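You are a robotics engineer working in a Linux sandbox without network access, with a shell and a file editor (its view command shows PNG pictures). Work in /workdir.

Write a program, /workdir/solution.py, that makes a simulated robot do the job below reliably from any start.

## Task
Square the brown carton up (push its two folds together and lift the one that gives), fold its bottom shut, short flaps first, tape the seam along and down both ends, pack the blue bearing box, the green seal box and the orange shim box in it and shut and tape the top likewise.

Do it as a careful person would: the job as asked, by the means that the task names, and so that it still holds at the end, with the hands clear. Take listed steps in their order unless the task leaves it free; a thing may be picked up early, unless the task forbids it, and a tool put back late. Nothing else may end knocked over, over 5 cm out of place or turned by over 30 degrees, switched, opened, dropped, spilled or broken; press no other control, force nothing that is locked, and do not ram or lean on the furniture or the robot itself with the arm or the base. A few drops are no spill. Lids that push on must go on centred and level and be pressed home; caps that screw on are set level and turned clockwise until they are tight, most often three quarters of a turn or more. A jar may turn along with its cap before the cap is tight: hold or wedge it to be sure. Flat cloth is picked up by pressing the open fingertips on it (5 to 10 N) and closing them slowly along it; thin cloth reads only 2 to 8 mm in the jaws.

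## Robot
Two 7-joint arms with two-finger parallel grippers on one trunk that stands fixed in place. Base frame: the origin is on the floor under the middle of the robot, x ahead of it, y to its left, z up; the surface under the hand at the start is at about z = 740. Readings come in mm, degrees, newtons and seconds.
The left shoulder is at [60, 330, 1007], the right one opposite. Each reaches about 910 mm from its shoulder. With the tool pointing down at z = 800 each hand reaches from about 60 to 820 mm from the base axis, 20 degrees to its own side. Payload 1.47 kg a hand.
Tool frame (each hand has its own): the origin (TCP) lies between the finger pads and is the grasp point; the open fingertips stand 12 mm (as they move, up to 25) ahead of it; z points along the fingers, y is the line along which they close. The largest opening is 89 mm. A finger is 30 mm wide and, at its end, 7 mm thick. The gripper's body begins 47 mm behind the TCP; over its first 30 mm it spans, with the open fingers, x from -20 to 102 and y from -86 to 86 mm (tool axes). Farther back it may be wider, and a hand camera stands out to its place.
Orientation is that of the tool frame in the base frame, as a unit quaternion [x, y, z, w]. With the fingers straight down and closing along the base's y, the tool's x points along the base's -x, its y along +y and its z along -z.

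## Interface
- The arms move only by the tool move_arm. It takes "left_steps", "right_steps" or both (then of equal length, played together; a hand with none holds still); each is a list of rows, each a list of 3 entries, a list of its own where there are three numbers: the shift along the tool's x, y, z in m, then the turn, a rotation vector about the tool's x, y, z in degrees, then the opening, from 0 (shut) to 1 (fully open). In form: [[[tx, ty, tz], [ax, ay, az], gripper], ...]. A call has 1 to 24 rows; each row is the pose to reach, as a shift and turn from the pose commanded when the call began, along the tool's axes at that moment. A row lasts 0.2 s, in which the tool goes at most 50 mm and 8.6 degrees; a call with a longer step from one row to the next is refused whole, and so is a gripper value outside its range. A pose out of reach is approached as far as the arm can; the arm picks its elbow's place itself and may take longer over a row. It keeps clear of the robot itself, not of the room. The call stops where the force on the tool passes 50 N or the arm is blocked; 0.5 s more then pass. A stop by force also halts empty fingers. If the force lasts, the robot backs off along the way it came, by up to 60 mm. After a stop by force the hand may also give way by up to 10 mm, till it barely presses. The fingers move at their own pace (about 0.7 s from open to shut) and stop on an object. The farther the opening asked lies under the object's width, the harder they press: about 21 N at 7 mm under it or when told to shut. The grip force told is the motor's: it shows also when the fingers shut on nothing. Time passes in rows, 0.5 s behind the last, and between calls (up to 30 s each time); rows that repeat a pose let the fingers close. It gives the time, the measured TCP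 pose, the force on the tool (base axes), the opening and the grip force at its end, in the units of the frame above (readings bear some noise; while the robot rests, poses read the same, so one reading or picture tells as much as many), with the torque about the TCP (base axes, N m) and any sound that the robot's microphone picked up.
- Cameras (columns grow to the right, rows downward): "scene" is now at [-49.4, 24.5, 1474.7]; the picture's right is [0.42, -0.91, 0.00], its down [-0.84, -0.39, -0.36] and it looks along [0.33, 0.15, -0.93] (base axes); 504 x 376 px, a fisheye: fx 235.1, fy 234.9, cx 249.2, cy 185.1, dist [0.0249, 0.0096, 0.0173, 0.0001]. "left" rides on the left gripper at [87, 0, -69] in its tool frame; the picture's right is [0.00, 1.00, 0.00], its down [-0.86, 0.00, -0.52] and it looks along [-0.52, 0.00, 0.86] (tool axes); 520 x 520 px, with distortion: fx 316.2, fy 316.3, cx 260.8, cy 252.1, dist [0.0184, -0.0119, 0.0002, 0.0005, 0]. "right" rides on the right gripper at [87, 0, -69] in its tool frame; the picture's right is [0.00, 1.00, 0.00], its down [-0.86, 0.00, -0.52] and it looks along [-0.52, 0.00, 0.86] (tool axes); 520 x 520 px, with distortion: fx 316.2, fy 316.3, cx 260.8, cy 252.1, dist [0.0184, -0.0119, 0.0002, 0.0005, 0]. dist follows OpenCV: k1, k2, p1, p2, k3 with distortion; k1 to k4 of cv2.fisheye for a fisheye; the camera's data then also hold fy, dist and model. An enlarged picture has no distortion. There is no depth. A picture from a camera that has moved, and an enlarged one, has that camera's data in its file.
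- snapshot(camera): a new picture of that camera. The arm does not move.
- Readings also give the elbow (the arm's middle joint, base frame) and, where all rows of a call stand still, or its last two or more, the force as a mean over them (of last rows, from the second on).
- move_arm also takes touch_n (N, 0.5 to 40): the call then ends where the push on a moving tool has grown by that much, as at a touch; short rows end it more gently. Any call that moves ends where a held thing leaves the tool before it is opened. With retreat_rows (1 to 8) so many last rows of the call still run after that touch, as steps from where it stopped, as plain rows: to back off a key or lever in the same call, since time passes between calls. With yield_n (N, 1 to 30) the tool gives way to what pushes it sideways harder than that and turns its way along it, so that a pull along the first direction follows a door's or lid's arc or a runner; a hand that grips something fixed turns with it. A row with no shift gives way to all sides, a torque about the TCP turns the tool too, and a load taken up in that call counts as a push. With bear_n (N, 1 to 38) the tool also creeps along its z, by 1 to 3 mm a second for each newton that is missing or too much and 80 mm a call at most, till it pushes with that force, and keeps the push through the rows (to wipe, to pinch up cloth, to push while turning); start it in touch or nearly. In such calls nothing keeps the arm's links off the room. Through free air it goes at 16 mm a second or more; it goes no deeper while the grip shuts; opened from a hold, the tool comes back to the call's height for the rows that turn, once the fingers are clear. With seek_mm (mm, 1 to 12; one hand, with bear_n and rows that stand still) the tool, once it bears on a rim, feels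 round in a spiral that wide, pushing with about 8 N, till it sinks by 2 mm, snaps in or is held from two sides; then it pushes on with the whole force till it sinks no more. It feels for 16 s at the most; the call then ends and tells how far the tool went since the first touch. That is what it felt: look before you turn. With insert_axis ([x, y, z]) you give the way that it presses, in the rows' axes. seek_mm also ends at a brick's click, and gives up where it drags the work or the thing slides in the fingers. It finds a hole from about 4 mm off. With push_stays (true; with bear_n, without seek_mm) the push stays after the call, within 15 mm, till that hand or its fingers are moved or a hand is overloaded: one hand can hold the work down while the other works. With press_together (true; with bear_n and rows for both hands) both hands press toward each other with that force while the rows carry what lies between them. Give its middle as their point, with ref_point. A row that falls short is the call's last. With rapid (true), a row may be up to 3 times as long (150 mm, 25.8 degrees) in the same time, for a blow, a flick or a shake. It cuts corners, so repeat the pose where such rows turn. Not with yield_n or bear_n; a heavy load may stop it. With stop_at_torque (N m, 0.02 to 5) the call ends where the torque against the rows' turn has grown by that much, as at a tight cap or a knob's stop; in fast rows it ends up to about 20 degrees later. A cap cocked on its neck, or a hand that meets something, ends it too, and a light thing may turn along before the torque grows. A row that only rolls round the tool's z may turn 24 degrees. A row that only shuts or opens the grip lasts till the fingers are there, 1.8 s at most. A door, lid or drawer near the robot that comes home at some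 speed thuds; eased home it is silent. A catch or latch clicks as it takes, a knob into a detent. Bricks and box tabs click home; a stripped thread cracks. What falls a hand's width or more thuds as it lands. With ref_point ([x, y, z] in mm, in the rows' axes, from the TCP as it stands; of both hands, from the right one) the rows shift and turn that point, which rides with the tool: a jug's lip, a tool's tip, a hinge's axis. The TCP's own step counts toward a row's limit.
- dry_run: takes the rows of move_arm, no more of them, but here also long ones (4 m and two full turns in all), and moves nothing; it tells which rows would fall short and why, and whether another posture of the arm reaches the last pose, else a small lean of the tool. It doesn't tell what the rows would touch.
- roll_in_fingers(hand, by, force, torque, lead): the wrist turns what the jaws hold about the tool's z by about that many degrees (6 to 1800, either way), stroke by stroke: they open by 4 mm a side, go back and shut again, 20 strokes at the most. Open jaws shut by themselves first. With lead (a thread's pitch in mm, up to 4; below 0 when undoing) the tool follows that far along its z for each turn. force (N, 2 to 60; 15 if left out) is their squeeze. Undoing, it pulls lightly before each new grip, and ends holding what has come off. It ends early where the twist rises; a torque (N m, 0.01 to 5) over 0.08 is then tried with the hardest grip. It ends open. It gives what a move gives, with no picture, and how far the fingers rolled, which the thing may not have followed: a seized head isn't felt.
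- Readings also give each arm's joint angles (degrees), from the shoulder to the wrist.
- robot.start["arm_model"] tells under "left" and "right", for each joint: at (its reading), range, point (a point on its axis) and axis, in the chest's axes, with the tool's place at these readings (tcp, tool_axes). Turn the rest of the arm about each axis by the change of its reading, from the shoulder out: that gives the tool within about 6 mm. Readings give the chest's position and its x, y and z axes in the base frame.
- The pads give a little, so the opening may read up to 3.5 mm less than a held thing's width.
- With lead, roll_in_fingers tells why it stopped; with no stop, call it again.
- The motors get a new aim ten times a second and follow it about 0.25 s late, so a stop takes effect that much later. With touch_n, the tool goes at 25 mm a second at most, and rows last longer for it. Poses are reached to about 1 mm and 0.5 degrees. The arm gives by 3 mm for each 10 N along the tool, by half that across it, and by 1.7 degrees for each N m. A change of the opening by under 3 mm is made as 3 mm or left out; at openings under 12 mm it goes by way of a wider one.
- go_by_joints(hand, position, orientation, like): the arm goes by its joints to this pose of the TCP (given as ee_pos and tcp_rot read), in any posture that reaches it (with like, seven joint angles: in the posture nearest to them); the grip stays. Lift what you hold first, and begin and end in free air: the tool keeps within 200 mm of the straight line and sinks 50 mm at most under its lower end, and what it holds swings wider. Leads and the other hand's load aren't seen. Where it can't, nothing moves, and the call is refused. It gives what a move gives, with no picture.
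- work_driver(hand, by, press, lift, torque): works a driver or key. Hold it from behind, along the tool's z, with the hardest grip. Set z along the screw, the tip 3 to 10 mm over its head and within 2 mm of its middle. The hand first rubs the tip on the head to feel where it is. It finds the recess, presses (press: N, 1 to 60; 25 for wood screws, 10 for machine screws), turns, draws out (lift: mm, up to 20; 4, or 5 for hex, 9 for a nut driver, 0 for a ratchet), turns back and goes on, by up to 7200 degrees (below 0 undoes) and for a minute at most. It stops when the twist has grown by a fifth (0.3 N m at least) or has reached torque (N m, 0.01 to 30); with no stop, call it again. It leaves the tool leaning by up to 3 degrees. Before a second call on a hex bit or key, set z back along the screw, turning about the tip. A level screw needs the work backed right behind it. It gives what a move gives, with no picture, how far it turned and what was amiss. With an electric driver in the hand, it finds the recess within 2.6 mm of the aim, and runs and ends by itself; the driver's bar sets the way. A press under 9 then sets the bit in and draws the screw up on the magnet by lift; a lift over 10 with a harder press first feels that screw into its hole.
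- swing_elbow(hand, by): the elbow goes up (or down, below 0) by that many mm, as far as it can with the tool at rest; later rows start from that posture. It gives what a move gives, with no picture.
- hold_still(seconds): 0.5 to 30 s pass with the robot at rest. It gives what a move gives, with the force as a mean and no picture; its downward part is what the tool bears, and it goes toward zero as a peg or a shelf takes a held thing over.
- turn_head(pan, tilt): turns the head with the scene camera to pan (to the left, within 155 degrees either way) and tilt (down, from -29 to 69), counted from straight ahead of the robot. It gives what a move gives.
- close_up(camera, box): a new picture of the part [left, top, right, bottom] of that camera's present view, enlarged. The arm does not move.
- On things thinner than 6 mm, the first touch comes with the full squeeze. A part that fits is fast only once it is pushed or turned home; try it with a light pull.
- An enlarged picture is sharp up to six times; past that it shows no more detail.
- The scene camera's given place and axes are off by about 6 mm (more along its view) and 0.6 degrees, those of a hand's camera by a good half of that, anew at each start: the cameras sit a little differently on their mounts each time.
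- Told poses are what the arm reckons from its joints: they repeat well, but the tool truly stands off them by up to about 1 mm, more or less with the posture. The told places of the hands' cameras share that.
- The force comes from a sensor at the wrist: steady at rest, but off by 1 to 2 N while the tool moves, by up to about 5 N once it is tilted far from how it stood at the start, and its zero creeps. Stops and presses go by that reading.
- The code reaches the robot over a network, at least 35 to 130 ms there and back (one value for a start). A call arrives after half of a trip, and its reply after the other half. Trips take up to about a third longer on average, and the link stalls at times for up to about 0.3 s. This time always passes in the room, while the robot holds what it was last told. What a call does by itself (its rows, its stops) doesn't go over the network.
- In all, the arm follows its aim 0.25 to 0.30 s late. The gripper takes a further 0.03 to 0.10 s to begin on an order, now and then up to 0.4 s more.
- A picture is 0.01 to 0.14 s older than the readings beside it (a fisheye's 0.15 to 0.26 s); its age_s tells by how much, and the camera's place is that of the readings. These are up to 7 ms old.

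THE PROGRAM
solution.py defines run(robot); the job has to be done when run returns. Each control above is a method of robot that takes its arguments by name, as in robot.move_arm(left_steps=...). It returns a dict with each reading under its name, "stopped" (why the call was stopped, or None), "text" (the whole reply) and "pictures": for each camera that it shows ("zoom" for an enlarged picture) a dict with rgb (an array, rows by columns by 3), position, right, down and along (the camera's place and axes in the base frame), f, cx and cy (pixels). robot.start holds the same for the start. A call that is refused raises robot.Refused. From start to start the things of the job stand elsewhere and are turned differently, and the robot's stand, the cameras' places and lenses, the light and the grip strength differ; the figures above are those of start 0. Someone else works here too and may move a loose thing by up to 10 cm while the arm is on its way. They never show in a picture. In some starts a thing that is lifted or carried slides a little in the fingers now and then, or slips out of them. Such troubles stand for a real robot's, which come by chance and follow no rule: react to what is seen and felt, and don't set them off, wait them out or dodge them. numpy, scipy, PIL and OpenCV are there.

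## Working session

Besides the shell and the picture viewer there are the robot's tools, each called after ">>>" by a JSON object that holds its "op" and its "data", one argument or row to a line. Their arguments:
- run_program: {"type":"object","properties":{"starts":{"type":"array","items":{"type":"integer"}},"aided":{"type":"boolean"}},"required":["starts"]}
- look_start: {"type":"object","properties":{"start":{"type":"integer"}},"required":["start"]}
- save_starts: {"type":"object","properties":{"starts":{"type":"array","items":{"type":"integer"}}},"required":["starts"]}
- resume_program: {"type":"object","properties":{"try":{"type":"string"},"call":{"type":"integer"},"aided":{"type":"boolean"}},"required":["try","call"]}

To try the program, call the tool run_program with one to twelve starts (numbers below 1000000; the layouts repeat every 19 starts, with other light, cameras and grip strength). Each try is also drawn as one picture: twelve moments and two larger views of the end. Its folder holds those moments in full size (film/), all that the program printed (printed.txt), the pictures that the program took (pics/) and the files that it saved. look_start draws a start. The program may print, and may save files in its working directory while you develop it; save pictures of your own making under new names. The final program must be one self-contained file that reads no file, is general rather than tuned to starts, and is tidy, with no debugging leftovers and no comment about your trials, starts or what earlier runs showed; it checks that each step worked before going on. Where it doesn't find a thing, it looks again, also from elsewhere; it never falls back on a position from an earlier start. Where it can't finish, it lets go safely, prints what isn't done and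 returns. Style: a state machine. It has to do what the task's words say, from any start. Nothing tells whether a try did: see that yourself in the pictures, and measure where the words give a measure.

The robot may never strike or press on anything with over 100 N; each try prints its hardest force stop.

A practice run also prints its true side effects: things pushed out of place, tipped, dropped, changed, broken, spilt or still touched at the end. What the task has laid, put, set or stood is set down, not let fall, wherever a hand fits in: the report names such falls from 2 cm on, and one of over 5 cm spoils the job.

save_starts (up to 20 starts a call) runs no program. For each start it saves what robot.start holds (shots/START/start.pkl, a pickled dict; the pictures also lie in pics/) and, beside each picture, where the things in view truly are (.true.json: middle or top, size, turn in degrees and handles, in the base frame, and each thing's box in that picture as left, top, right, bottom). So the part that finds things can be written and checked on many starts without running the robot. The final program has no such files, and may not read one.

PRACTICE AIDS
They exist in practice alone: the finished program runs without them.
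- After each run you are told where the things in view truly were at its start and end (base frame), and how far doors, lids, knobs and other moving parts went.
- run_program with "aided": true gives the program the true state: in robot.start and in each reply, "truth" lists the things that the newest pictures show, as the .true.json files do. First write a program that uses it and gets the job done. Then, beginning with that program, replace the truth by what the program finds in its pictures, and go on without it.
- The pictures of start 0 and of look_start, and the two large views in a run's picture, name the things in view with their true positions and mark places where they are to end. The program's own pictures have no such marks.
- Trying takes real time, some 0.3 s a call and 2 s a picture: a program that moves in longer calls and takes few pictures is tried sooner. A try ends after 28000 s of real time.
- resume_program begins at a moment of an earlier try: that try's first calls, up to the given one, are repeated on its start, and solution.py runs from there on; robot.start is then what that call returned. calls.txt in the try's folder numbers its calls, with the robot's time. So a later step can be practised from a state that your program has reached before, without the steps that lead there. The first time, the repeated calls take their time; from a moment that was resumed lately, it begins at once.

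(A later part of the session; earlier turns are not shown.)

>>> {"op": "run_program", "data": {
  "starts": [1,2,4,5,6,7,8,9,10,11],
  "aided": true
}}

```text
start 1: the program ran to its end; ended at 765 s after 363 calls; force stops 0; side effects: none; picture: runs/048_start1/film.png
truly, at the start (base frame, mm): brown carton middle [505.0, 18.0, 742.0], turned -107.0 degrees; blue bearing box middle [410.0, 292.0, 758.0], turned 84.0 degrees; brown carton inside top [465.0, 31.0, 818.0], turned -107.0 degrees; green seal box middle [500.0, 332.0, 750.0], turned -115.0 degrees; orange shim box middle [577.0, 206.0, 752.0], turned 119.0 degrees; brown carton back bottom flap middle [379.0, -100.0, 751.0], turned to 0.0 degrees (shut 90.0, open 0.0); brown carton back wall middle [462.0, -125.0, 751.0], turned to 178.0 degrees (shut 90.0, open 0.0); brown carton front bottom flap middle [423.0, 43.0, 742.0], turned to 0.0 degrees (shut 90.0, open 0.0); brown carton back top flap middle [544.0, -150.0, 751.0], turned to 0.0 degrees (shut 90.0, open 0.0); brown carton left bottom flap middle [436.0, 76.0, 748.0], turned to 0.0 degrees (shut 90.0, open 0.0); brown carton left wall middle [515.0, 52.0, 748.0], turned to 2.0 degrees (shut 90.0, open 0.0); brown carton front top flap middle [588.0, -7.0, 742.0], turned to 0.0 degrees (shut 90.0, open 0.0); brown carton left top flap middle [594.0, 28.0, 748.0], turned to 0.0 degrees (shut 90.0, open 0.0); red tape gun middle [583.0, -304.0, 769.0], turned 20.0 degrees
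truly, at the end (base frame, mm): brown carton middle [567.0, 6.0, 790.0], turned -59.0 degrees; blue bearing box middle [529.0, -25.0, 763.0], turned -20.0 degrees; brown carton inside top [501.0, -33.0, 748.0], turned -59.0 degrees; green seal box middle [451.0, 5.0, 757.0], turned 164.0 degrees; orange shim box middle [507.0, -99.0, 759.0], turned 77.0 degrees; brown carton left top flap middle [464.0, 30.0, 834.0], turned to 90.6 degrees (shut 90.0, open 0.0); brown carton left wall middle [444.0, 63.0, 790.0], turned to 89.5 degrees (shut 90.0, open 0.0); brown carton front top flap middle [534.0, -13.0, 838.0], turned to 90.3 degrees (shut 90.0, open 0.0); brown carton back top flap middle [468.0, -54.0, 838.0], turned to 90.1 degrees (shut 90.0, open 0.0); red tape gun middle [582.0, -302.0, 769.0], turned 20.0 degrees; brown carton left bottom flap middle [464.0, 30.0, 745.0], turned to 89.7 degrees (shut 90.0, open 0.0)
truly, parts that move: brown carton back bottom flap turns from 90 (shut) to 0 (open) degrees: 0 at the start, 0 to 90.4 on the way, 90 at the end; brown carton back wall turns from 90 (shut) to 0 (open) degrees: 178 at the start, 45.8 to 178 on the way, 90.5 at the end; brown carton front bottom flap turns from 90 (shut) to 0 (open) degrees: 0 at the start, 0 to 90.4 on the way, 90 at the end; brown carton back top flap turns from 90 (shut) to 0 (open) degrees: 0 at the start, 0 to 90.3 on the way, 90.1 at the end; brown carton left bottom flap turns from 90 (shut) to 0 (open) degrees: 0 at the start, 0 to 150.5 on the way, 89.7 at the end; brown carton left wall turns from 90 (shut) to 0 (open) degrees: 2 at the start, 2 to 134.2 on the way, 89.5 at the end; brown carton front top flap turns from 90 (shut) to 0 (open) degrees: 0 at the start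, -0.2 to 90.3 on the way, 90.3 at the end; brown carton left top flap turns from 90 (shut) to 0 (open) degrees: 0 at the start, 0 to 149.4 on the way, 90.6 at the end
Done: the carton is packed and taped.

start 2: the program ran to its end; ended at 855 s after 395 calls; force stops 0; side effects: none; picture: runs/048_start2/film.png
truly, at the start (base frame, mm): brown carton middle [496.0, -37.0, 742.0], turned -109.0 degrees; blue bearing box middle [374.0, 179.0, 758.0], turned 140.0 degrees; brown carton inside top [456.0, -24.0, 818.0], turned -109.0 degrees; green seal box middle [487.0, 236.0, 750.0], turned -167.0 degrees; orange shim box middle [544.0, 140.0, 752.0], turned 170.0 degrees; brown carton back top flap middle [528.0, -207.0, 751.0], turned to 0.0 degrees (shut 90.0, open 0.0); carton leaflet middle [767.0, -61.0, 873.0], turned -93.0 degrees; red tape gun middle [597.0, -416.0, 769.0], turned -2.0 degrees; brown carton back wall middle [446.0, -179.0, 751.0], turned to 178.0 degrees (shut 90.0, open 0.0); brown carton front top flap middle [577.0, -66.0, 742.0], turned to 0.0 degrees (shut 90.0, open 0.0); brown carton left top flap middle [585.0, -31.0, 748.0], turned to 0.0 degrees (shut 90.0, open 0.0); brown carton left wall middle [507.0, -4.0, 748.0], turned to 2.0 degrees (shut 90.0, open 0.0); brown carton left bottom flap middle [429.0, 23.0, 748.0], turned to 0.0 degrees (shut 90.0, open 0.0); brown carton back bottom flap middle [365.0, -151.0, 751.0], turned to 0.0 degrees (shut 90.0, open 0.0); brown carton front bottom flap middle [414.0, -9.0, 742.0], turned to 0.0 degrees (shut 90.0, open 0.0)
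truly, at the end (base frame, mm): brown carton middle [564.0, 8.0, 790.0], turned -60.0 degrees; blue bearing box middle [526.0, -24.0, 764.0], turned -21.0 degrees; brown carton inside top [498.0, -31.0, 748.0], turned -60.0 degrees; green seal box middle [450.0, 8.0, 757.0], turned 163.0 degrees; orange shim box middle [505.0, -97.0, 759.0], turned -105.0 degrees; brown carton left top flap middle [461.0, 33.0, 834.0], turned to 90.4 degrees (shut 90.0, open 0.0); brown carton left wall middle [442.0, 66.0, 790.0], turned to 89.5 degrees (shut 90.0, open 0.0); brown carton front top flap middle [531.0, -11.0, 838.0], turned to 90.3 degrees (shut 90.0, open 0.0); brown carton back top flap middle [465.0, -51.0, 838.0], turned to 90.0 degrees (shut 90.0, open 0.0); red tape gun middle [597.0, -416.0, 769.0], turned -2.0 degrees; brown carton left bottom flap middle [461.0, 33.0, 745.0], turned to 89.7 degrees (shut 90.0, open 0.0)
truly, parts that move: brown carton back top flap turns from 90 (shut) to 0 (open) degrees: 0 at the start, -0.2 to 90.3 on the way, 90 at the end; brown carton back wall turns from 90 (shut) to 0 (open) degrees: 178 at the start, 45.4 to 178 on the way, 90.5 at the end; brown carton front top flap turns from 90 (shut) to 0 (open) degrees: 0 at the start, -0.6 to 90.3 on the way, 90.3 at the end; brown carton left top flap turns from 90 (shut) to 0 (open) degrees: 0 at the start, 0 to 149 on the way, 90.4 at the end; brown carton left wall turns from 90 (shut) to 0 (open) degrees: 2 at the start, 2 to 134.6 on the way, 89.5 at the end; brown carton left bottom flap turns from 90 (shut) to 0 (open) degrees: 0 at the start, 0 to 149.8 on the way, 89.7 at the end; brown carton back bottom flap turns from 90 (shut) to 0 (open) degrees: 0 at the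 start, 0 to 90.4 on the way, 90 at the end; brown carton front bottom flap turns from 90 (shut) to 0 (open) degrees: 0 at the start, 0 to 90.4 on the way, 90 at the end
Done: the carton is packed and taped.

start 4: the program ran to its end; ended at 351 s after 165 calls; force stops 0; side effects: none; picture: runs/048_start4/film.png
truly, at the start (base frame, mm): brown carton middle [544.0, 38.0, 742.0], turned -91.0 degrees; blue bearing box middle [386.0, 246.0, 758.0], turned -25.0 degrees; brown carton inside top [502.0, 39.0, 818.0], turned -91.0 degrees; green seal box middle [575.0, 293.0, 750.0], turned 99.0 degrees; orange shim box middle [679.0, 225.0, 752.0], turned -179.0 degrees; brown carton back bottom flap middle [454.0, -110.0, 751.0], turned to 0.0 degrees (shut 90.0, open 0.0); brown carton back wall middle [541.0, -112.0, 751.0], turned to 178.0 degrees (shut 90.0, open 0.0); brown carton front bottom flap middle [458.0, 40.0, 742.0], turned to 0.0 degrees (shut 90.0, open 0.0); brown carton left bottom flap middle [462.0, 75.0, 748.0], turned to 0.0 degrees (shut 90.0, open 0.0); brown carton left wall middle [545.0, 73.0, 748.0], turned to 2.0 degrees (shut 90.0, open 0.0); brown carton back top flap middle [627.0, -114.0, 751.0], turned to 0.0 degrees (shut 90.0, open 0.0); brown carton front top flap middle [630.0, 36.0, 742.0], turned to 0.0 degrees (shut 90.0, open 0.0); brown carton left top flap middle [627.0, 71.0, 748.0], turned to 0.0 degrees (shut 90.0, open 0.0); red tape gun middle [542.0, -341.0, 769.0], turned 6.0 degrees
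truly, at the end (base frame, mm): brown carton middle [440.0, -74.0, 864.0], turned -56.0 degrees; blue bearing box middle [386.0, 246.0, 758.0], turned -25.0 degrees; brown carton inside top [504.0, -31.0, 906.0], turned -56.0 degrees; green seal box middle [575.0, 293.0, 750.0], turned 99.0 degrees; orange shim box middle [679.0, 225.0, 752.0], turned -179.0 degrees; red tape gun middle [592.0, -480.0, 769.0], turned 60.0 degrees; brown carton left bottom flap middle [462.0, 30.0, 907.0], turned to 91.4 degrees (shut 90.0, open 0.0); brown carton left wall middle [441.0, 61.0, 864.0], turned to 89.7 degrees (shut 90.0, open 0.0); brown carton back bottom flap middle [536.0, -10.0, 912.0], turned to 90.3 degrees (shut 90.0, open 0.0); brown carton front bottom flap middle [472.0, -53.0, 912.0], turned to 90.3 degrees (shut 90.0, open 0.0); brown carton back wall middle [568.0, 12.0, 864.0], turned to 90.3 degrees (shut 90.0, open 0.0); brown carton left top flap middle [441.0, 61.0, 782.0], turned to 0.0 degrees (shut 90.0, open 0.0); hand cream tin middle [600.0, -840.0, 752.0], turned -90.0 degrees; ear plug case middle [520.0, -840.0, 750.0], turned -80.0 degrees; brown carton right bottom flap middle [545.0, -92.0, 908.0], turned to 90.8 degrees (shut 90.0, open 0.0); brown carton right wall middle [567.0, -124.0, 864.0], turned to 89.7 degrees (shut 90.0, open 0.0)
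truly, parts that move: brown carton back bottom flap turns from 90 (shut) to 0 (open) degrees: 0 at the start, 0 to 90.4 on the way, 90.3 at the end; brown carton back wall turns from 90 (shut) to 0 (open) degrees: 178 at the start, 45.2 to 178 on the way, 90.3 at the end; brown carton front bottom flap turns from 90 (shut) to 0 (open) degrees: 0 at the start, 0 to 90.4 on the way, 90.3 at the end; brown carton left bottom flap turns from 90 (shut) to 0 (open) degrees: 0 at the start, 0 to 150.6 on the way, 91.4 at the end; brown carton left wall turns from 90 (shut) to 0 (open) degrees: 2 at the start, 2 to 134.8 on the way, 89.7 at the end; brown carton back top flap turns from 90 (shut) to 0 (open) degrees: 0 at the start, 0 to 1.3 on the way, 0.9 at the end; brown carton front top flap turns from 90 (shut) to 0 (open) degrees: 0 at the start, 0 to 0.9 on the way, 0.3 at the end; brown carton left top flap turns from 90 (shut) to 0 (open) degrees: 0 at the start, 0 to 0 on the way, 0 at the end
lay_gun_down: a pose was out of reach
letting go: a pose was out of reach
letting go: a pose was out of reach
letting go: a pose was out of reach
turn_to_gun: the right arm has no posture for the way
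letting go: a pose was out of reach
letting go: a pose was out of reach
letting go: a pose was out of reach
turn_to_gun: the right arm has no posture for the way
letting go: a pose was out of reach
letting go: a pose was out of reach
turn_to_gun: the right arm has no posture for the way
turn_to_gun: the right arm has no posture for the way
turn_to_gun: the right arm has no posture for the way
turn_to_gun: the right arm has no posture for the way
Not done: the job stopped at 'turn_to_gun' on the carton's bottom; packed: nothing.
return_gun: the right arm has no posture for the way
return_gun: the right arm has no posture for the way
return_gun: the right arm has no posture for the way
return_gun: the right arm has no posture for the way
return_gun: the right arm has no posture for the way
return_gun: the right arm has no posture for the way
return_gun: the right arm has no posture for the way
Not done: the tape gun is not back in its place.

start 5: the program ran to its end; ended at 802 s after 380 calls; force stops 0; side effects: none; picture: runs/048_start5/film.png
truly, at the start (base frame, mm): brown carton middle [556.0, -81.0, 742.0], turned -66.0 degrees; blue bearing box middle [531.0, 98.0, 758.0], turned 171.0 degrees; brown carton inside top [517.0, -98.0, 818.0], turned -66.0 degrees; green seal box middle [635.0, 176.0, 750.0], turned 133.0 degrees; orange shim box middle [438.0, 214.0, 752.0], turned 21.0 degrees; brown carton back bottom flap middle [538.0, -253.0, 751.0], turned to 0.0 degrees (shut 90.0, open 0.0); brown carton front bottom flap middle [477.0, -116.0, 742.0], turned to 0.0 degrees (shut 90.0, open 0.0); brown carton left bottom flap middle [466.0, -83.0, 748.0], turned to 0.0 degrees (shut 90.0, open 0.0); brown carton back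 wall middle [617.0, -218.0, 751.0], turned to 178.0 degrees (shut 90.0, open 0.0); brown carton left wall middle [541.0, -49.0, 748.0], turned to 2.0 degrees (shut 90.0, open 0.0); brown carton back top flap middle [696.0, -182.0, 751.0], turned to 0.0 degrees (shut 90.0, open 0.0); brown carton left top flap middle [617.0, -15.0, 748.0], turned to 0.0 degrees (shut 90.0, open 0.0); brown carton front top flap middle [635.0, -46.0, 742.0], turned to 0.0 degrees (shut 90.0, open 0.0); red tape gun middle [620.0, -419.0, 769.0], turned -11.0 degrees
truly, at the end (base frame, mm): brown carton middle [565.0, 8.0, 790.0], turned -59.0 degrees; blue bearing box middle [527.0, -23.0, 763.0], turned 70.0 degrees; brown carton inside top [499.0, -31.0, 748.0], turned -59.0 degrees; green seal box middle [449.0, 7.0, 757.0], turned -16.0 degrees; orange shim box middle [507.0, -95.0, 759.0], turned 76.0 degrees; brown carton left top flap middle [462.0, 32.0, 833.0], turned to 91.4 degrees (shut 90.0, open 0.0); brown carton left wall middle [442.0, 65.0, 790.0], turned to 89.4 degrees (shut 90.0, open 0.0); brown carton front top flap middle [532.0, -11.0, 838.0], turned to 90.3 degrees (shut 90.0, open 0.0); brown carton back top flap middle [466.0, -52.0, 838.0], turned to 90.1 degrees (shut 90.0, open 0.0); brown carton left bottom flap middle [462.0, 32.0, 745.0], turned to 89.7 degrees (shut 90.0, open 0.0); red tape gun middle [621.0, -419.0, 769.0], turned -11.0 degrees
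truly, parts that move: brown carton back bottom flap turns from 90 (shut) to 0 (open) degrees: 0 at the start, 0 to 90.4 on the way, 90 at the end; brown carton front bottom flap turns from 90 (shut) to 0 (open) degrees: 0 at the start, 0 to 90.4 on the way, 90 at the end; brown carton left bottom flap turns from 90 (shut) to 0 (open) degrees: 0 at the start, 0 to 150.3 on the way, 89.7 at the end; brown carton back wall turns from 90 (shut) to 0 (open) degrees: 178 at the start, 45 to 178 on the way, 90.6 at the end; brown carton left wall turns from 90 (shut) to 0 (open) degrees: 2 at the start, 2 to 135 on the way, 89.4 at the end; brown carton back top flap turns from 90 (shut) to 0 (open) degrees: 0 at the start, 0 to 90.3 on the way, 90.1 at the end; brown carton left top flap turns from 90 (shut) to 0 (open) degrees: 0 at the start, 0 to 150.6 on the way, 91.4 at the end; brown carton front top flap turns from 90 (shut) to 0 (open) degrees: 0 at the start, 0 to 90.4 on the way, 90.3 at the end
Done: the carton is packed and taped.

start 6: the program ran to its end; ended at 801 s after 376 calls; force stops 0; side effects: none; picture: runs/048_start6/film.png
truly, at the start (base frame, mm): brown carton middle [603.0, -71.0, 742.0], turned -89.0 degrees; blue bearing box middle [460.0, 271.0, 758.0], turned -137.0 degrees; brown carton inside top [561.0, -72.0, 818.0], turned -89.0 degrees; green seal box middle [624.0, 149.0, 750.0], turned 150.0 degrees; orange shim box middle [592.0, 276.0, 752.0], turned 139.0 degrees; brown carton back bottom flap middle [519.0, -223.0, 751.0], turned to 0.0 degrees (shut 90.0, open 0.0); brown carton front bottom flap middle [516.0, -73.0, 742.0], turned to 0.0 degrees (shut 90.0, open 0.0); brown carton left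 bottom flap middle [520.0, -38.0, 748.0], turned to 0.0 degrees (shut 90.0, open 0.0); brown carton back wall middle [605.0, -221.0, 751.0], turned to 178.0 degrees (shut 90.0, open 0.0); brown carton left wall middle [602.0, -36.0, 748.0], turned to 2.0 degrees (shut 90.0, open 0.0); brown carton back top flap middle [691.0, -220.0, 751.0], turned to 0.0 degrees (shut 90.0, open 0.0); brown carton front top flap middle [689.0, -70.0, 742.0], turned to 0.0 degrees (shut 90.0, open 0.0); brown carton left top flap middle [685.0, -35.0, 748.0], turned to 0.0 degrees (shut 90.0, open 0.0); red tape gun middle [624.0, -440.0, 769.0], turned 30.0 degrees
truly, at the end (base frame, mm): brown carton middle [565.0, 8.0, 790.0], turned -59.0 degrees; blue bearing box middle [529.0, -27.0, 764.0], turned -110.0 degrees; brown carton inside top [499.0, -31.0, 748.0], turned -59.0 degrees; green seal box middle [453.0, 5.0, 757.0], turned -17.0 degrees; orange shim box middle [510.0, -99.0, 759.0], turned 76.0 degrees; brown carton left top flap middle [462.0, 32.0, 833.0], turned to 91.4 degrees (shut 90.0, open 0.0); brown carton left wall middle [442.0, 65.0, 790.0], turned to 89.6 degrees (shut 90.0, open 0.0); brown carton front top flap middle [532.0, -11.0, 838.0], turned to 90.3 degrees (shut 90.0, open 0.0); brown carton back top flap middle [466.0, -51.0, 838.0], turned to 90.0 degrees (shut 90.0, open 0.0); brown carton left bottom flap middle [462.0, 32.0, 745.0], turned to 89.7 degrees (shut 90.0, open 0.0); red tape gun middle [624.0, -441.0, 769.0], turned 30.0 degrees
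truly, parts that move: brown carton back bottom flap turns from 90 (shut) to 0 (open) degrees: 0 at the start, 0 to 90.4 on the way, 90 at the end; brown carton front bottom flap turns from 90 (shut) to 0 (open) degrees: 0 at the start, 0 to 90.4 on the way, 90 at the end; brown carton left bottom flap turns from 90 (shut) to 0 (open) degrees: 0 at the start, 0 to 150.6 on the way, 89.7 at the end; brown carton back wall turns from 90 (shut) to 0 (open) degrees: 178 at the start, 45.5 to 178 on the way, 90.4 at the end; brown carton left wall turns from 90 (shut) to 0 (open) degrees: 2 at the start, 2 to 134.5 on the way, 89.6 at the end; brown carton back top flap turns from 90 (shut) to 0 (open) degrees: 0 at the start, 0 to 90.3 on the way, 90 at the end; brown carton front top flap turns from 90 (shut) to 0 (open) degrees: 0 at the start, 0 to 90.4 on the way, 90.3 at the end; brown carton left top flap turns from 90 (shut) to 0 (open) degrees: 0 at the start, 0 to 150.6 on the way, 91.4 at the end
Done: the carton is packed and taped.

start 7: the program ran to its end; ended at 754 s after 348 calls; force stops 0; side effects: none; picture: runs/048_start7/film.png
truly, at the start (base frame, mm): brown carton middle [505.0, -75.0, 742.0], turned -80.0 degrees; blue bearing box middle [554.0, 125.0, 758.0], turned 9.0 degrees; brown carton inside top [463.0, -83.0, 818.0], turned -80.0 degrees; green seal box middle [646.0, 228.0, 750.0], turned 81.0 degrees; orange shim box middle [693.0, 128.0, 752.0], turned 15.0 degrees; brown carton back bottom flap middle [447.0, -239.0, 751.0], turned to 0.0 degrees (shut 90.0, open 0.0); brown carton back wall middle [532.0, -223.0, 751.0], turned to 178.0 degrees (shut 90.0, open 0.0); brown carton front bottom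 flap middle [420.0, -91.0, 742.0], turned to 0.0 degrees (shut 90.0, open 0.0); brown carton left bottom flap middle [417.0, -56.0, 748.0], turned to 0.0 degrees (shut 90.0, open 0.0); brown carton left wall middle [498.0, -41.0, 748.0], turned to 2.0 degrees (shut 90.0, open 0.0); brown carton left top flap middle [579.0, -26.0, 748.0], turned to 0.0 degrees (shut 90.0, open 0.0); brown carton back top flap middle [617.0, -207.0, 751.0], turned to 0.0 degrees (shut 90.0, open 0.0); brown carton front top flap middle [589.0, -60.0, 742.0], turned to 0.0 degrees (shut 90.0, open 0.0)
truly, at the end (base frame, mm): brown carton middle [564.0, 9.0, 790.0], turned -60.0 degrees; blue bearing box middle [525.0, -25.0, 764.0], turned -111.0 degrees; brown carton inside top [497.0, -29.0, 748.0], turned -60.0 degrees; green seal box middle [451.0, 6.0, 757.0], turned -18.0 degrees; orange shim box middle [506.0, -98.0, 759.0], turned 75.0 degrees; red tape gun middle [620.0, -389.0, 789.0], turned 88.0 degrees; brown carton right wall middle [553.0, -127.0, 790.0], turned to 89.5 degrees (shut 90.0, open 0.0); brown carton right top flap middle [534.0, -94.0, 834.0], turned to 90.3 degrees (shut 90.0, open 0.0); brown carton left top flap middle [461.0, 34.0, 833.0], turned to 91.0 degrees (shut 90.0, open 0.0); brown carton left wall middle [441.0, 67.0, 790.0], turned to 89.5 degrees (shut 90.0, open 0.0); brown carton front top flap middle [531.0, -10.0, 838.0], turned to 90.3 degrees (shut 90.0, open 0.0); brown carton back top flap middle [464.0, -50.0, 838.0], turned to 90.1 degrees (shut 90.0, open 0.0); brown carton back wall middle [431.0, -69.0, 790.0], turned to 90.5 degrees (shut 90.0, open 0.0); brown carton left bottom flap middle [461.0, 34.0, 745.0], turned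 to 89.7 degrees (shut 90.0, open 0.0)
truly, parts that move: brown carton back bottom flap turns from 90 (shut) to 0 (open) degrees: 0 at the start, 0 to 90.4 on the way, 90 at the end; brown carton back wall turns from 90 (shut) to 0 (open) degrees: 178 at the start, 45.2 to 178 on the way, 90.5 at the end; brown carton front bottom flap turns from 90 (shut) to 0 (open) degrees: 0 at the start, 0 to 90.4 on the way, 90 at the end; brown carton left bottom flap turns from 90 (shut) to 0 (open) degrees: 0 at the start, 0 to 149.6 on the way, 89.7 at the end; brown carton left wall turns from 90 (shut) to 0 (open) degrees: 2 at the start, 2 to 134.8 on the way, 89.5 at the end; brown carton left top flap turns from 90 (shut) to 0 (open) degrees: 0 at the start, 0 to 150.1 on the way, 91 at the end; brown carton back top flap turns from 90 (shut) to 0 (open) degrees: 0 at the start, -0.7 to 90.3 on the way, 90.1 at the end; brown carton front top flap turns from 90 (shut) to 0 (open) degrees: 0 at the start, 0 to 90.4 on the way, 90.3 at the end
lay_gun_down: what the right hand held has slipped out
turn_to_gun: the right arm has no posture for the way
turn_to_gun: the right arm has no posture for the way
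turn_to_gun: the right arm has no posture for the way
turn_to_gun: the right arm has no posture for the way
turn_to_gun: the right arm has no posture for the way
turn_to_gun: the right arm has no posture for the way
Not done: the job stopped at 'turn_to_gun' on the carton's top; packed: ['green', 'orange', 'blue'].
return_gun: the right arm has no posture for the way
return_gun: the right arm has no posture for the way
return_gun: the right arm has no posture for the way
return_gun: the right arm has no posture for the way
return_gun: the right arm has no posture for the way
return_gun: the right arm has no posture for the way
return_gun: the right arm has no posture for the way
Not done: the tape gun is not back in its place.

start 8: the program ran to its end; ended at 359 s after 179 calls; force stops 0; side effects: none; picture: runs/048_start8/film.png
truly, at the start (base frame, mm): brown carton middle [628.0, 0.0, 742.0], turned -109.0 degrees; blue bearing box middle [638.0, 174.0, 758.0], turned 8.0 degrees; brown carton inside top [588.0, 14.0, 818.0], turned -109.0 degrees; green seal box middle [739.0, 250.0, 750.0], turned 32.0 degrees; orange shim box middle [563.0, 217.0, 752.0], turned 98.0 degrees; brown carton back bottom flap middle [499.0, -114.0, 751.0], turned to 0.0 degrees (shut 90.0, open 0.0); brown carton right bottom flap middle [491.0, -149.0, 744.0], turned to -0.0 degrees (shut 90.0, open 0.0); brown carton back wall middle [581.0, -142.0, 751.0], turned to 178.0 degrees (shut 90.0, open 0.0); brown carton front bottom flap middle [546.0, 28.0, 742.0], turned to 0.0 degrees (shut 90.0, open 0.0); brown carton left bottom flap middle [561.0, 60.0, 748.0], turned to 0.0 degrees (shut 90.0, open 0.0); brown carton left wall middle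 [639.0, 34.0, 748.0], turned to 2.0 degrees (shut 90.0, open 0.0); brown carton back top flap middle [662.0, -169.0, 751.0], turned to 0.0 degrees (shut 90.0, open 0.0); brown carton front top flap middle [710.0, -27.0, 742.0], turned to 0.0 degrees (shut 90.0, open 0.0); brown carton left top flap middle [718.0, 7.0, 748.0], turned to 0.0 degrees (shut 90.0, open 0.0); red tape gun middle [642.0, -345.0, 769.0], turned -4.0 degrees
truly, at the end (base frame, mm): brown carton middle [440.0, -75.0, 864.0], turned -53.0 degrees; blue bearing box middle [579.0, 322.0, 758.0], turned 0.0 degrees; brown carton inside top [502.0, -30.0, 906.0], turned -53.0 degrees; green seal box middle [739.0, 250.0, 750.0], turned 32.0 degrees; orange shim box middle [563.0, 217.0, 752.0], turned 98.0 degrees; red tape gun middle [590.0, -481.0, 769.0], turned 60.0 degrees; brown carton left bottom flap middle [458.0, 29.0, 908.0], turned to 91.0 degrees (shut 90.0, open 0.0); brown carton left wall middle [436.0, 60.0, 864.0], turned to 89.4 degrees (shut 90.0, open 0.0); brown carton back bottom flap middle [534.0, -8.0, 912.0], turned to 90.2 degrees (shut 90.0, open 0.0); brown carton front bottom flap middle [471.0, -53.0, 912.0], turned to 90.3 degrees (shut 90.0, open 0.0); brown carton back wall middle [564.0, 15.0, 864.0], turned to 90.6 degrees (shut 90.0, open 0.0); brown carton left top flap middle [436.0, 60.0, 782.0], turned to 0.0 degrees (shut 90.0, open 0.0); yellow tray middle [485.0, -820.0, 752.0], turned -90.0 degrees; ear plug case middle [620.0, -840.0, 750.0], turned -80.0 degrees; brown carton right bottom flap middle [546.0, -89.0, 908.0], turned to 90.4 degrees (shut 90.0, open 0.0); hand cream tin middle [700.0, -840.0, 752.0], turned -90.0 degrees
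truly, parts that move: brown carton back bottom flap turns from 90 (shut) to 0 (open) degrees: 0 at the start, 0 to 90.4 on the way, 90.2 at the end; brown carton right bottom flap turns from 90 (shut) to 0 (open) degrees: -0 at the start, -0 to 149 on the way, 90.4 at the end; brown carton back wall turns from 90 (shut) to 0 (open) degrees: 178 at the start, 45.4 to 178 on the way, 90.6 at the end; brown carton front bottom flap turns from 90 (shut) to 0 (open) degrees: 0 at the start, 0 to 90.4 on the way, 90.3 at the end; brown carton left bottom flap turns from 90 (shut) to 0 (open) degrees: 0 at the start, 0 to 150.1 on the way, 91 at the end; brown carton left wall turns from 90 (shut) to 0 (open) degrees: 2 at the start, 2 to 134.6 on the way, 89.4 at the end; brown carton back top flap turns from 90 (shut) to 0 (open) degrees: 0 at the start, -1.7 to 1.2 on the way, -1.6 at the end; brown carton front top flap turns from 90 (shut) to 0 (open) degrees: 0 at the start, 0 to 1.1 on the way, 0.7 at the end
lay_gun_down: a pose was out of reach
letting go: a pose was out of reach
letting go: a pose was out of reach
letting go: a pose was out of reach
turn_to_gun: the right arm has no posture for the way
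letting go: a pose was out of reach
letting go: a pose was out of reach
letting go: a pose was out of reach
turn_to_gun: the right arm has no posture for the way
letting go: a pose was out of reach
letting go: a pose was out of reach
turn_to_gun: the right arm has no posture for the way
turn_to_gun: the right arm has no posture for the way
turn_to_gun: the right arm has no posture for the way
turn_to_gun: the right arm has no posture for the way
Not done: the job stopped at 'turn_to_gun' on the carton's bottom; packed: nothing.
return_gun: the right arm has no posture for the way
return_gun: the right arm has no posture for the way
return_gun: the right arm has no posture for the way
return_gun: the right arm has no posture for the way
return_gun: the right arm has no posture for the way
return_gun: the right arm has no posture for the way
return_gun: the right arm has no posture for the way
Not done: the tape gun is not back in its place.

start 9: the program ran to its end; ended at 790 s after 367 calls; force stops 0; side effects: none; picture: runs/048_start9/film.png
truly, at the start (base frame, mm): brown carton middle [456.0, -63.0, 742.0], turned -10.0 degrees; blue bearing box middle [387.0, 248.0, 758.0], turned -105.0 degrees; brown carton inside top [449.0, -104.0, 818.0], turned -10.0 degrees; green seal box middle [553.0, 281.0, 750.0], turned 39.0 degrees; orange shim box middle [668.0, 219.0, 752.0], turned 30.0 degrees; brown carton left bottom flap middle [407.0, -138.0, 748.0], turned to 0.0 degrees (shut 90.0, open 0.0); brown carton front bottom flap middle [441.0, -148.0, 742.0], turned to 0.0 degrees (shut 90.0, open 0.0); brown carton left wall middle [421.0, -57.0, 748.0], turned to 2.0 degrees (shut 90.0, open 0.0); brown carton back bottom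 flap middle [589.0, -173.0, 751.0], turned to 0.0 degrees (shut 90.0, open 0.0); brown carton back wall middle [604.0, -88.0, 751.0], turned to 178.0 degrees (shut 90.0, open 0.0); brown carton left top flap middle [435.0, 24.0, 748.0], turned to 0.0 degrees (shut 90.0, open 0.0); brown carton front top flap middle [470.0, 22.0, 742.0], turned to 0.0 degrees (shut 90.0, open 0.0); brown carton back top flap middle [618.0, -3.0, 751.0], turned to 0.0 degrees (shut 90.0, open 0.0); red tape gun middle [571.0, -485.0, 769.0], turned -1.0 degrees
truly, at the end (base frame, mm): brown carton middle [565.0, 11.0, 790.0], turned -59.0 degrees; blue bearing box middle [387.0, 249.0, 758.0], turned -105.0 degrees; brown carton inside top [499.0, -29.0, 748.0], turned -59.0 degrees; green seal box middle [449.0, 7.0, 757.0], turned -15.0 degrees; orange shim box middle [509.0, -94.0, 759.0], turned 78.0 degrees; brown carton left top flap middle [461.0, 33.0, 834.0], turned to 91.0 degrees (shut 90.0, open 0.0); brown carton left wall middle [441.0, 66.0, 790.0], turned to 89.8 degrees (shut 90.0, open 0.0); brown carton front top flap middle [532.0, -9.0, 838.0], turned to 90.3 degrees (shut 90.0, open 0.0); brown carton back top flap middle [466.0, -50.0, 838.0], turned to 90.1 degrees (shut 90.0, open 0.0); red tape gun middle [572.0, -484.0, 769.0], turned -1.0 degrees; brown carton left bottom flap middle [461.0, 33.0, 745.0], turned to 89.7 degrees (shut 90.0, open 0.0)
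truly, parts that move: brown carton left bottom flap turns from 90 (shut) to 0 (open) degrees: 0 at the start, 0 to 149.6 on the way, 89.7 at the end; brown carton front bottom flap turns from 90 (shut) to 0 (open) degrees: 0 at the start, 0 to 90.4 on the way, 90 at the end; brown carton left wall turns from 90 (shut) to 0 (open) degrees: 2 at the start, 2 to 134.3 on the way, 89.8 at the end; brown carton back bottom flap turns from 90 (shut) to 0 (open) degrees: 0 at the start, 0 to 90.4 on the way, 90 at the end; brown carton back wall turns from 90 (shut) to 0 (open) degrees: 178 at the start, 45.7 to 178 on the way, 90.2 at the end; brown carton left top flap turns from 90 (shut) to 0 (open) degrees: 0 at the start, 0 to 150 on the way, 91 at the end; brown carton front top flap turns from 90 (shut) to 0 (open) degrees: 0 at the start, -0.3 to 90.4 on the way, 90.3 at the end; brown carton back top flap turns from 90 (shut) to 0 (open) degrees: 0 at the start, 0 to 90.3 on the way, 90.1 at the end
Done: the carton is packed and taped.

start 10: the program ran to its end; ended at 801 s after 375 calls; force stops 0; side effects: none; picture: runs/048_start10/film.png
truly, at the start (base frame, mm): blue bearing box middle [468.0, 260.0, 758.0], turned -16.0 degrees; brown carton inside top [625.0, 14.0, 818.0], turned -175.0 degrees; green seal box middle [560.0, 262.0, 750.0], turned -2.0 degrees; orange shim box middle [446.0, 172.0, 752.0], turned -180.0 degrees; brown carton back top flap middle [487.0, -127.0, 751.0], turned to 0.0 degrees (shut 90.0, open 0.0); brown carton right top flap middle [452.0, -126.0, 744.0], turned to -0.0 degrees (shut 90.0, open 0.0); brown carton back wall middle [480.0, -41.0, 751.0], turned to 178.0 degrees (shut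 90.0, open 0.0); brown carton right wall middle [444.0, -44.0, 744.0], turned to 2.0 degrees (shut 90.0, open 0.0); brown carton right bottom flap middle [438.0, 39.0, 744.0], turned to -0.0 degrees (shut 90.0, open 0.0); brown carton back bottom flap middle [472.0, 45.0, 751.0], turned to 0.0 degrees (shut 90.0, open 0.0); brown carton front top flap middle [636.0, -114.0, 742.0], turned to 0.0 degrees (shut 90.0, open 0.0); brown carton left top flap middle [671.0, -107.0, 748.0], turned to 0.0 degrees (shut 90.0, open 0.0); brown carton left wall middle [664.0, -25.0, 748.0], turned to 2.0 degrees (shut 90.0, open 0.0); brown carton front bottom flap middle [622.0, 58.0, 742.0], turned to 0.0 degrees (shut 90.0, open 0.0); brown carton left bottom flap middle [657.0, 57.0, 748.0], turned to 0.0 degrees (shut 90.0, open 0.0); red tape gun middle [564.0, -451.0, 769.0], turned 10.0 degrees
truly, at the end (base frame, mm): brown carton middle [567.0, 8.0, 790.0], turned -60.0 degrees; blue bearing box middle [526.0, -23.0, 763.0], turned -20.0 degrees; brown carton inside top [501.0, -31.0, 748.0], turned -60.0 degrees; green seal box middle [453.0, 7.0, 757.0], turned -17.0 degrees; orange shim box middle [507.0, -97.0, 759.0], turned -104.0 degrees; brown carton left top flap middle [464.0, 32.0, 833.0], turned to 91.4 degrees (shut 90.0, open 0.0); brown carton left wall middle [444.0, 64.0, 790.0], turned to 89.0 degrees (shut 90.0, open 0.0); brown carton front top flap middle [534.0, -11.0, 838.0], turned to 90.3 degrees (shut 90.0, open 0.0); red tape gun middle [564.0, -450.0, 769.0], turned 10.0 degrees; brown carton back top flap middle [468.0, -53.0, 838.0], turned to 90.1 degrees (shut 90.0, open 0.0); brown carton left bottom flap middle [464.0, 32.0, 745.0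], turned to 89.7 degrees (shut 90.0, open 0.0)
truly, parts that move: brown carton back top flap turns from 90 (shut) to 0 (open) degrees: 0 at the start, -0.1 to 90.3 on the way, 90.1 at the end; brown carton right top flap turns from 90 (shut) to 0 (open) degrees: -0 at the start, -0.2 to 144.9 on the way, 90.2 at the end; brown carton back wall turns from 90 (shut) to 0 (open) degrees: 178 at the start, 45.6 to 178 on the way, 91 at the end; brown carton right wall turns from 90 (shut) to 0 (open) degrees: 2 at the start, 2 to 134.4 on the way, 89 at the end; brown carton right bottom flap turns from 90 (shut) to 0 (open) degrees: -0 at the start, -0.2 to 148.9 on the way, 89.7 at the end; brown carton back bottom flap turns from 90 (shut) to 0 (open) degrees: 0 at the start, 0 to 90.4 on the way, 90 at the end; brown carton front top flap turns from 90 (shut) to 0 (open) degrees: 0 at the start, 0 to 90.4 on the way, 90.3 at the end; brown carton left top flap turns from 90 (shut) to 0 (open) degrees: 0 at the start, 0 to 150.6 on the way, 91.4 at the end
Done: the carton is packed and taped.

start 11: the program ran to its end; ended at 792 s after 368 calls; force stops 0; side effects: none; picture: runs/048_start11/film.png
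truly, at the start (base frame, mm): brown carton middle [541.0, -38.0, 742.0], turned -111.0 degrees; blue bearing box middle [706.0, 132.0, 758.0], turned -129.0 degrees; brown carton inside top [501.0, -23.0, 818.0], turned -111.0 degrees; green seal box middle [577.0, 288.0, 750.0], turned -122.0 degrees; orange shim box middle [529.0, 139.0, 752.0], turned 140.0 degrees; brown carton back bottom flap middle [406.0, -147.0, 751.0], turned to 0.0 degrees (shut 90.0, open 0.0); brown carton back wall middle [487.0, -178.0, 751.0], turned to 178.0 degrees (shut 90.0, open 0.0); brown carton front bottom flap middle [460.0, -7.0, 742.0], turned to 0.0 degrees (shut 90.0, open 0.0); brown carton left bottom flap middle [476.0, 25.0, 748.0], turned to 0.0 degrees (shut 90.0, open 0.0); brown carton left wall middle [553.0, -5.0, 748.0], turned to 2.0 degrees (shut 90.0, open 0.0); brown carton back top flap middle [568.0, -208.0, 751.0], turned to 0.0 degrees (shut 90.0, open 0.0); brown carton front top flap middle [621.0, -68.0, 742.0], turned to 0.0 degrees (shut 90.0, open 0.0); brown carton left top flap middle [630.0, -34.0, 748.0], turned to 0.0 degrees (shut 90.0, open 0.0)
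truly, at the end (base frame, mm): brown carton middle [569.0, 4.0, 790.0], turned -57.0 degrees; blue bearing box middle [535.0, -32.0, 764.0], turned -109.0 degrees; brown carton inside top [505.0, -38.0, 748.0], turned -57.0 degrees; green seal box middle [459.0, -6.0, 757.0], turned 164.0 degrees; orange shim box middle [517.0, -106.0, 759.0], turned -103.0 degrees; brown carton left top flap middle [465.0, 24.0, 834.0], turned to 90.0 degrees (shut 90.0, open 0.0); brown carton left wall middle [444.0, 55.0, 790.0], turned to 89.4 degrees (shut 90.0, open 0.0); brown carton front top flap middle [537.0, -17.0, 838.0], turned to 90.3 degrees (shut 90.0, open 0.0); brown carton back top flap middle [473.0, -60.0, 838.0], turned to 90.1 degrees (shut 90.0, open 0.0); brown carton left bottom flap middle [465.0, 24.0, 745.0], turned to 89.7 degrees (shut 90.0, open 0.0)
truly, parts that move: brown carton back bottom flap turns from 90 (shut) to 0 (open) degrees: 0 at the start, 0 to 90.4 on the way, 90 at the end; brown carton back wall turns from 90 (shut) to 0 (open) degrees: 178 at the start, 45.5 to 178 on the way, 90.6 at the end; brown carton front bottom flap turns from 90 (shut) to 0 (open) degrees: 0 at the start, 0 to 90.4 on the way, 90 at the end; brown carton left bottom flap turns from 90 (shut) to 0 (open) degrees: 0 at the start, 0 to 150.6 on the way, 89.7 at the end; brown carton left wall turns from 90 (shut) to 0 (open) degrees: 2 at the start, 2 to 134.5 on the way, 89.4 at the end; brown carton back top flap turns from 90 (shut) to 0 (open) degrees: 0 at the start, -1.4 to 90.3 on the way, 90.1 at the end; brown carton front top flap turns from 90 (shut) to 0 (open) degrees: 0 at the start, 0 to 90.3 on the way, 90.3 at the end; brown carton left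 top flap turns from 90 (shut) to 0 (open) degrees: 0 at the start, 0 to 148.1 on the way, 90 at the end
Done: the carton is packed and taped.
```

```bash
cd /workdir && wc -l src/*.py && ls -t | head -30 && ls -d 04* runs/* 2>/dev/null | tail -20
```

```text
  355 src/a_base.py
  131 src/b_view.py
  198 src/c_sight.py
  173 src/d_poses.py
  658 src/e_job.py
 1515 total
runs
__pycache__
solution.py
src
dev
shots
pics
start0
runs/039_start14
runs/040_start14
runs/041_start14
runs/042_start14
runs/043_start14
runs/044_start14
runs/045_start0
runs/045_start3
runs/046_start3
runs/047_start3
runs/048_start1
runs/048_start10
runs/048_start11
runs/048_start2
runs/048_start4
runs/048_start5
runs/048_start6
runs/048_start7
runs/048_start8
runs/048_start9
```

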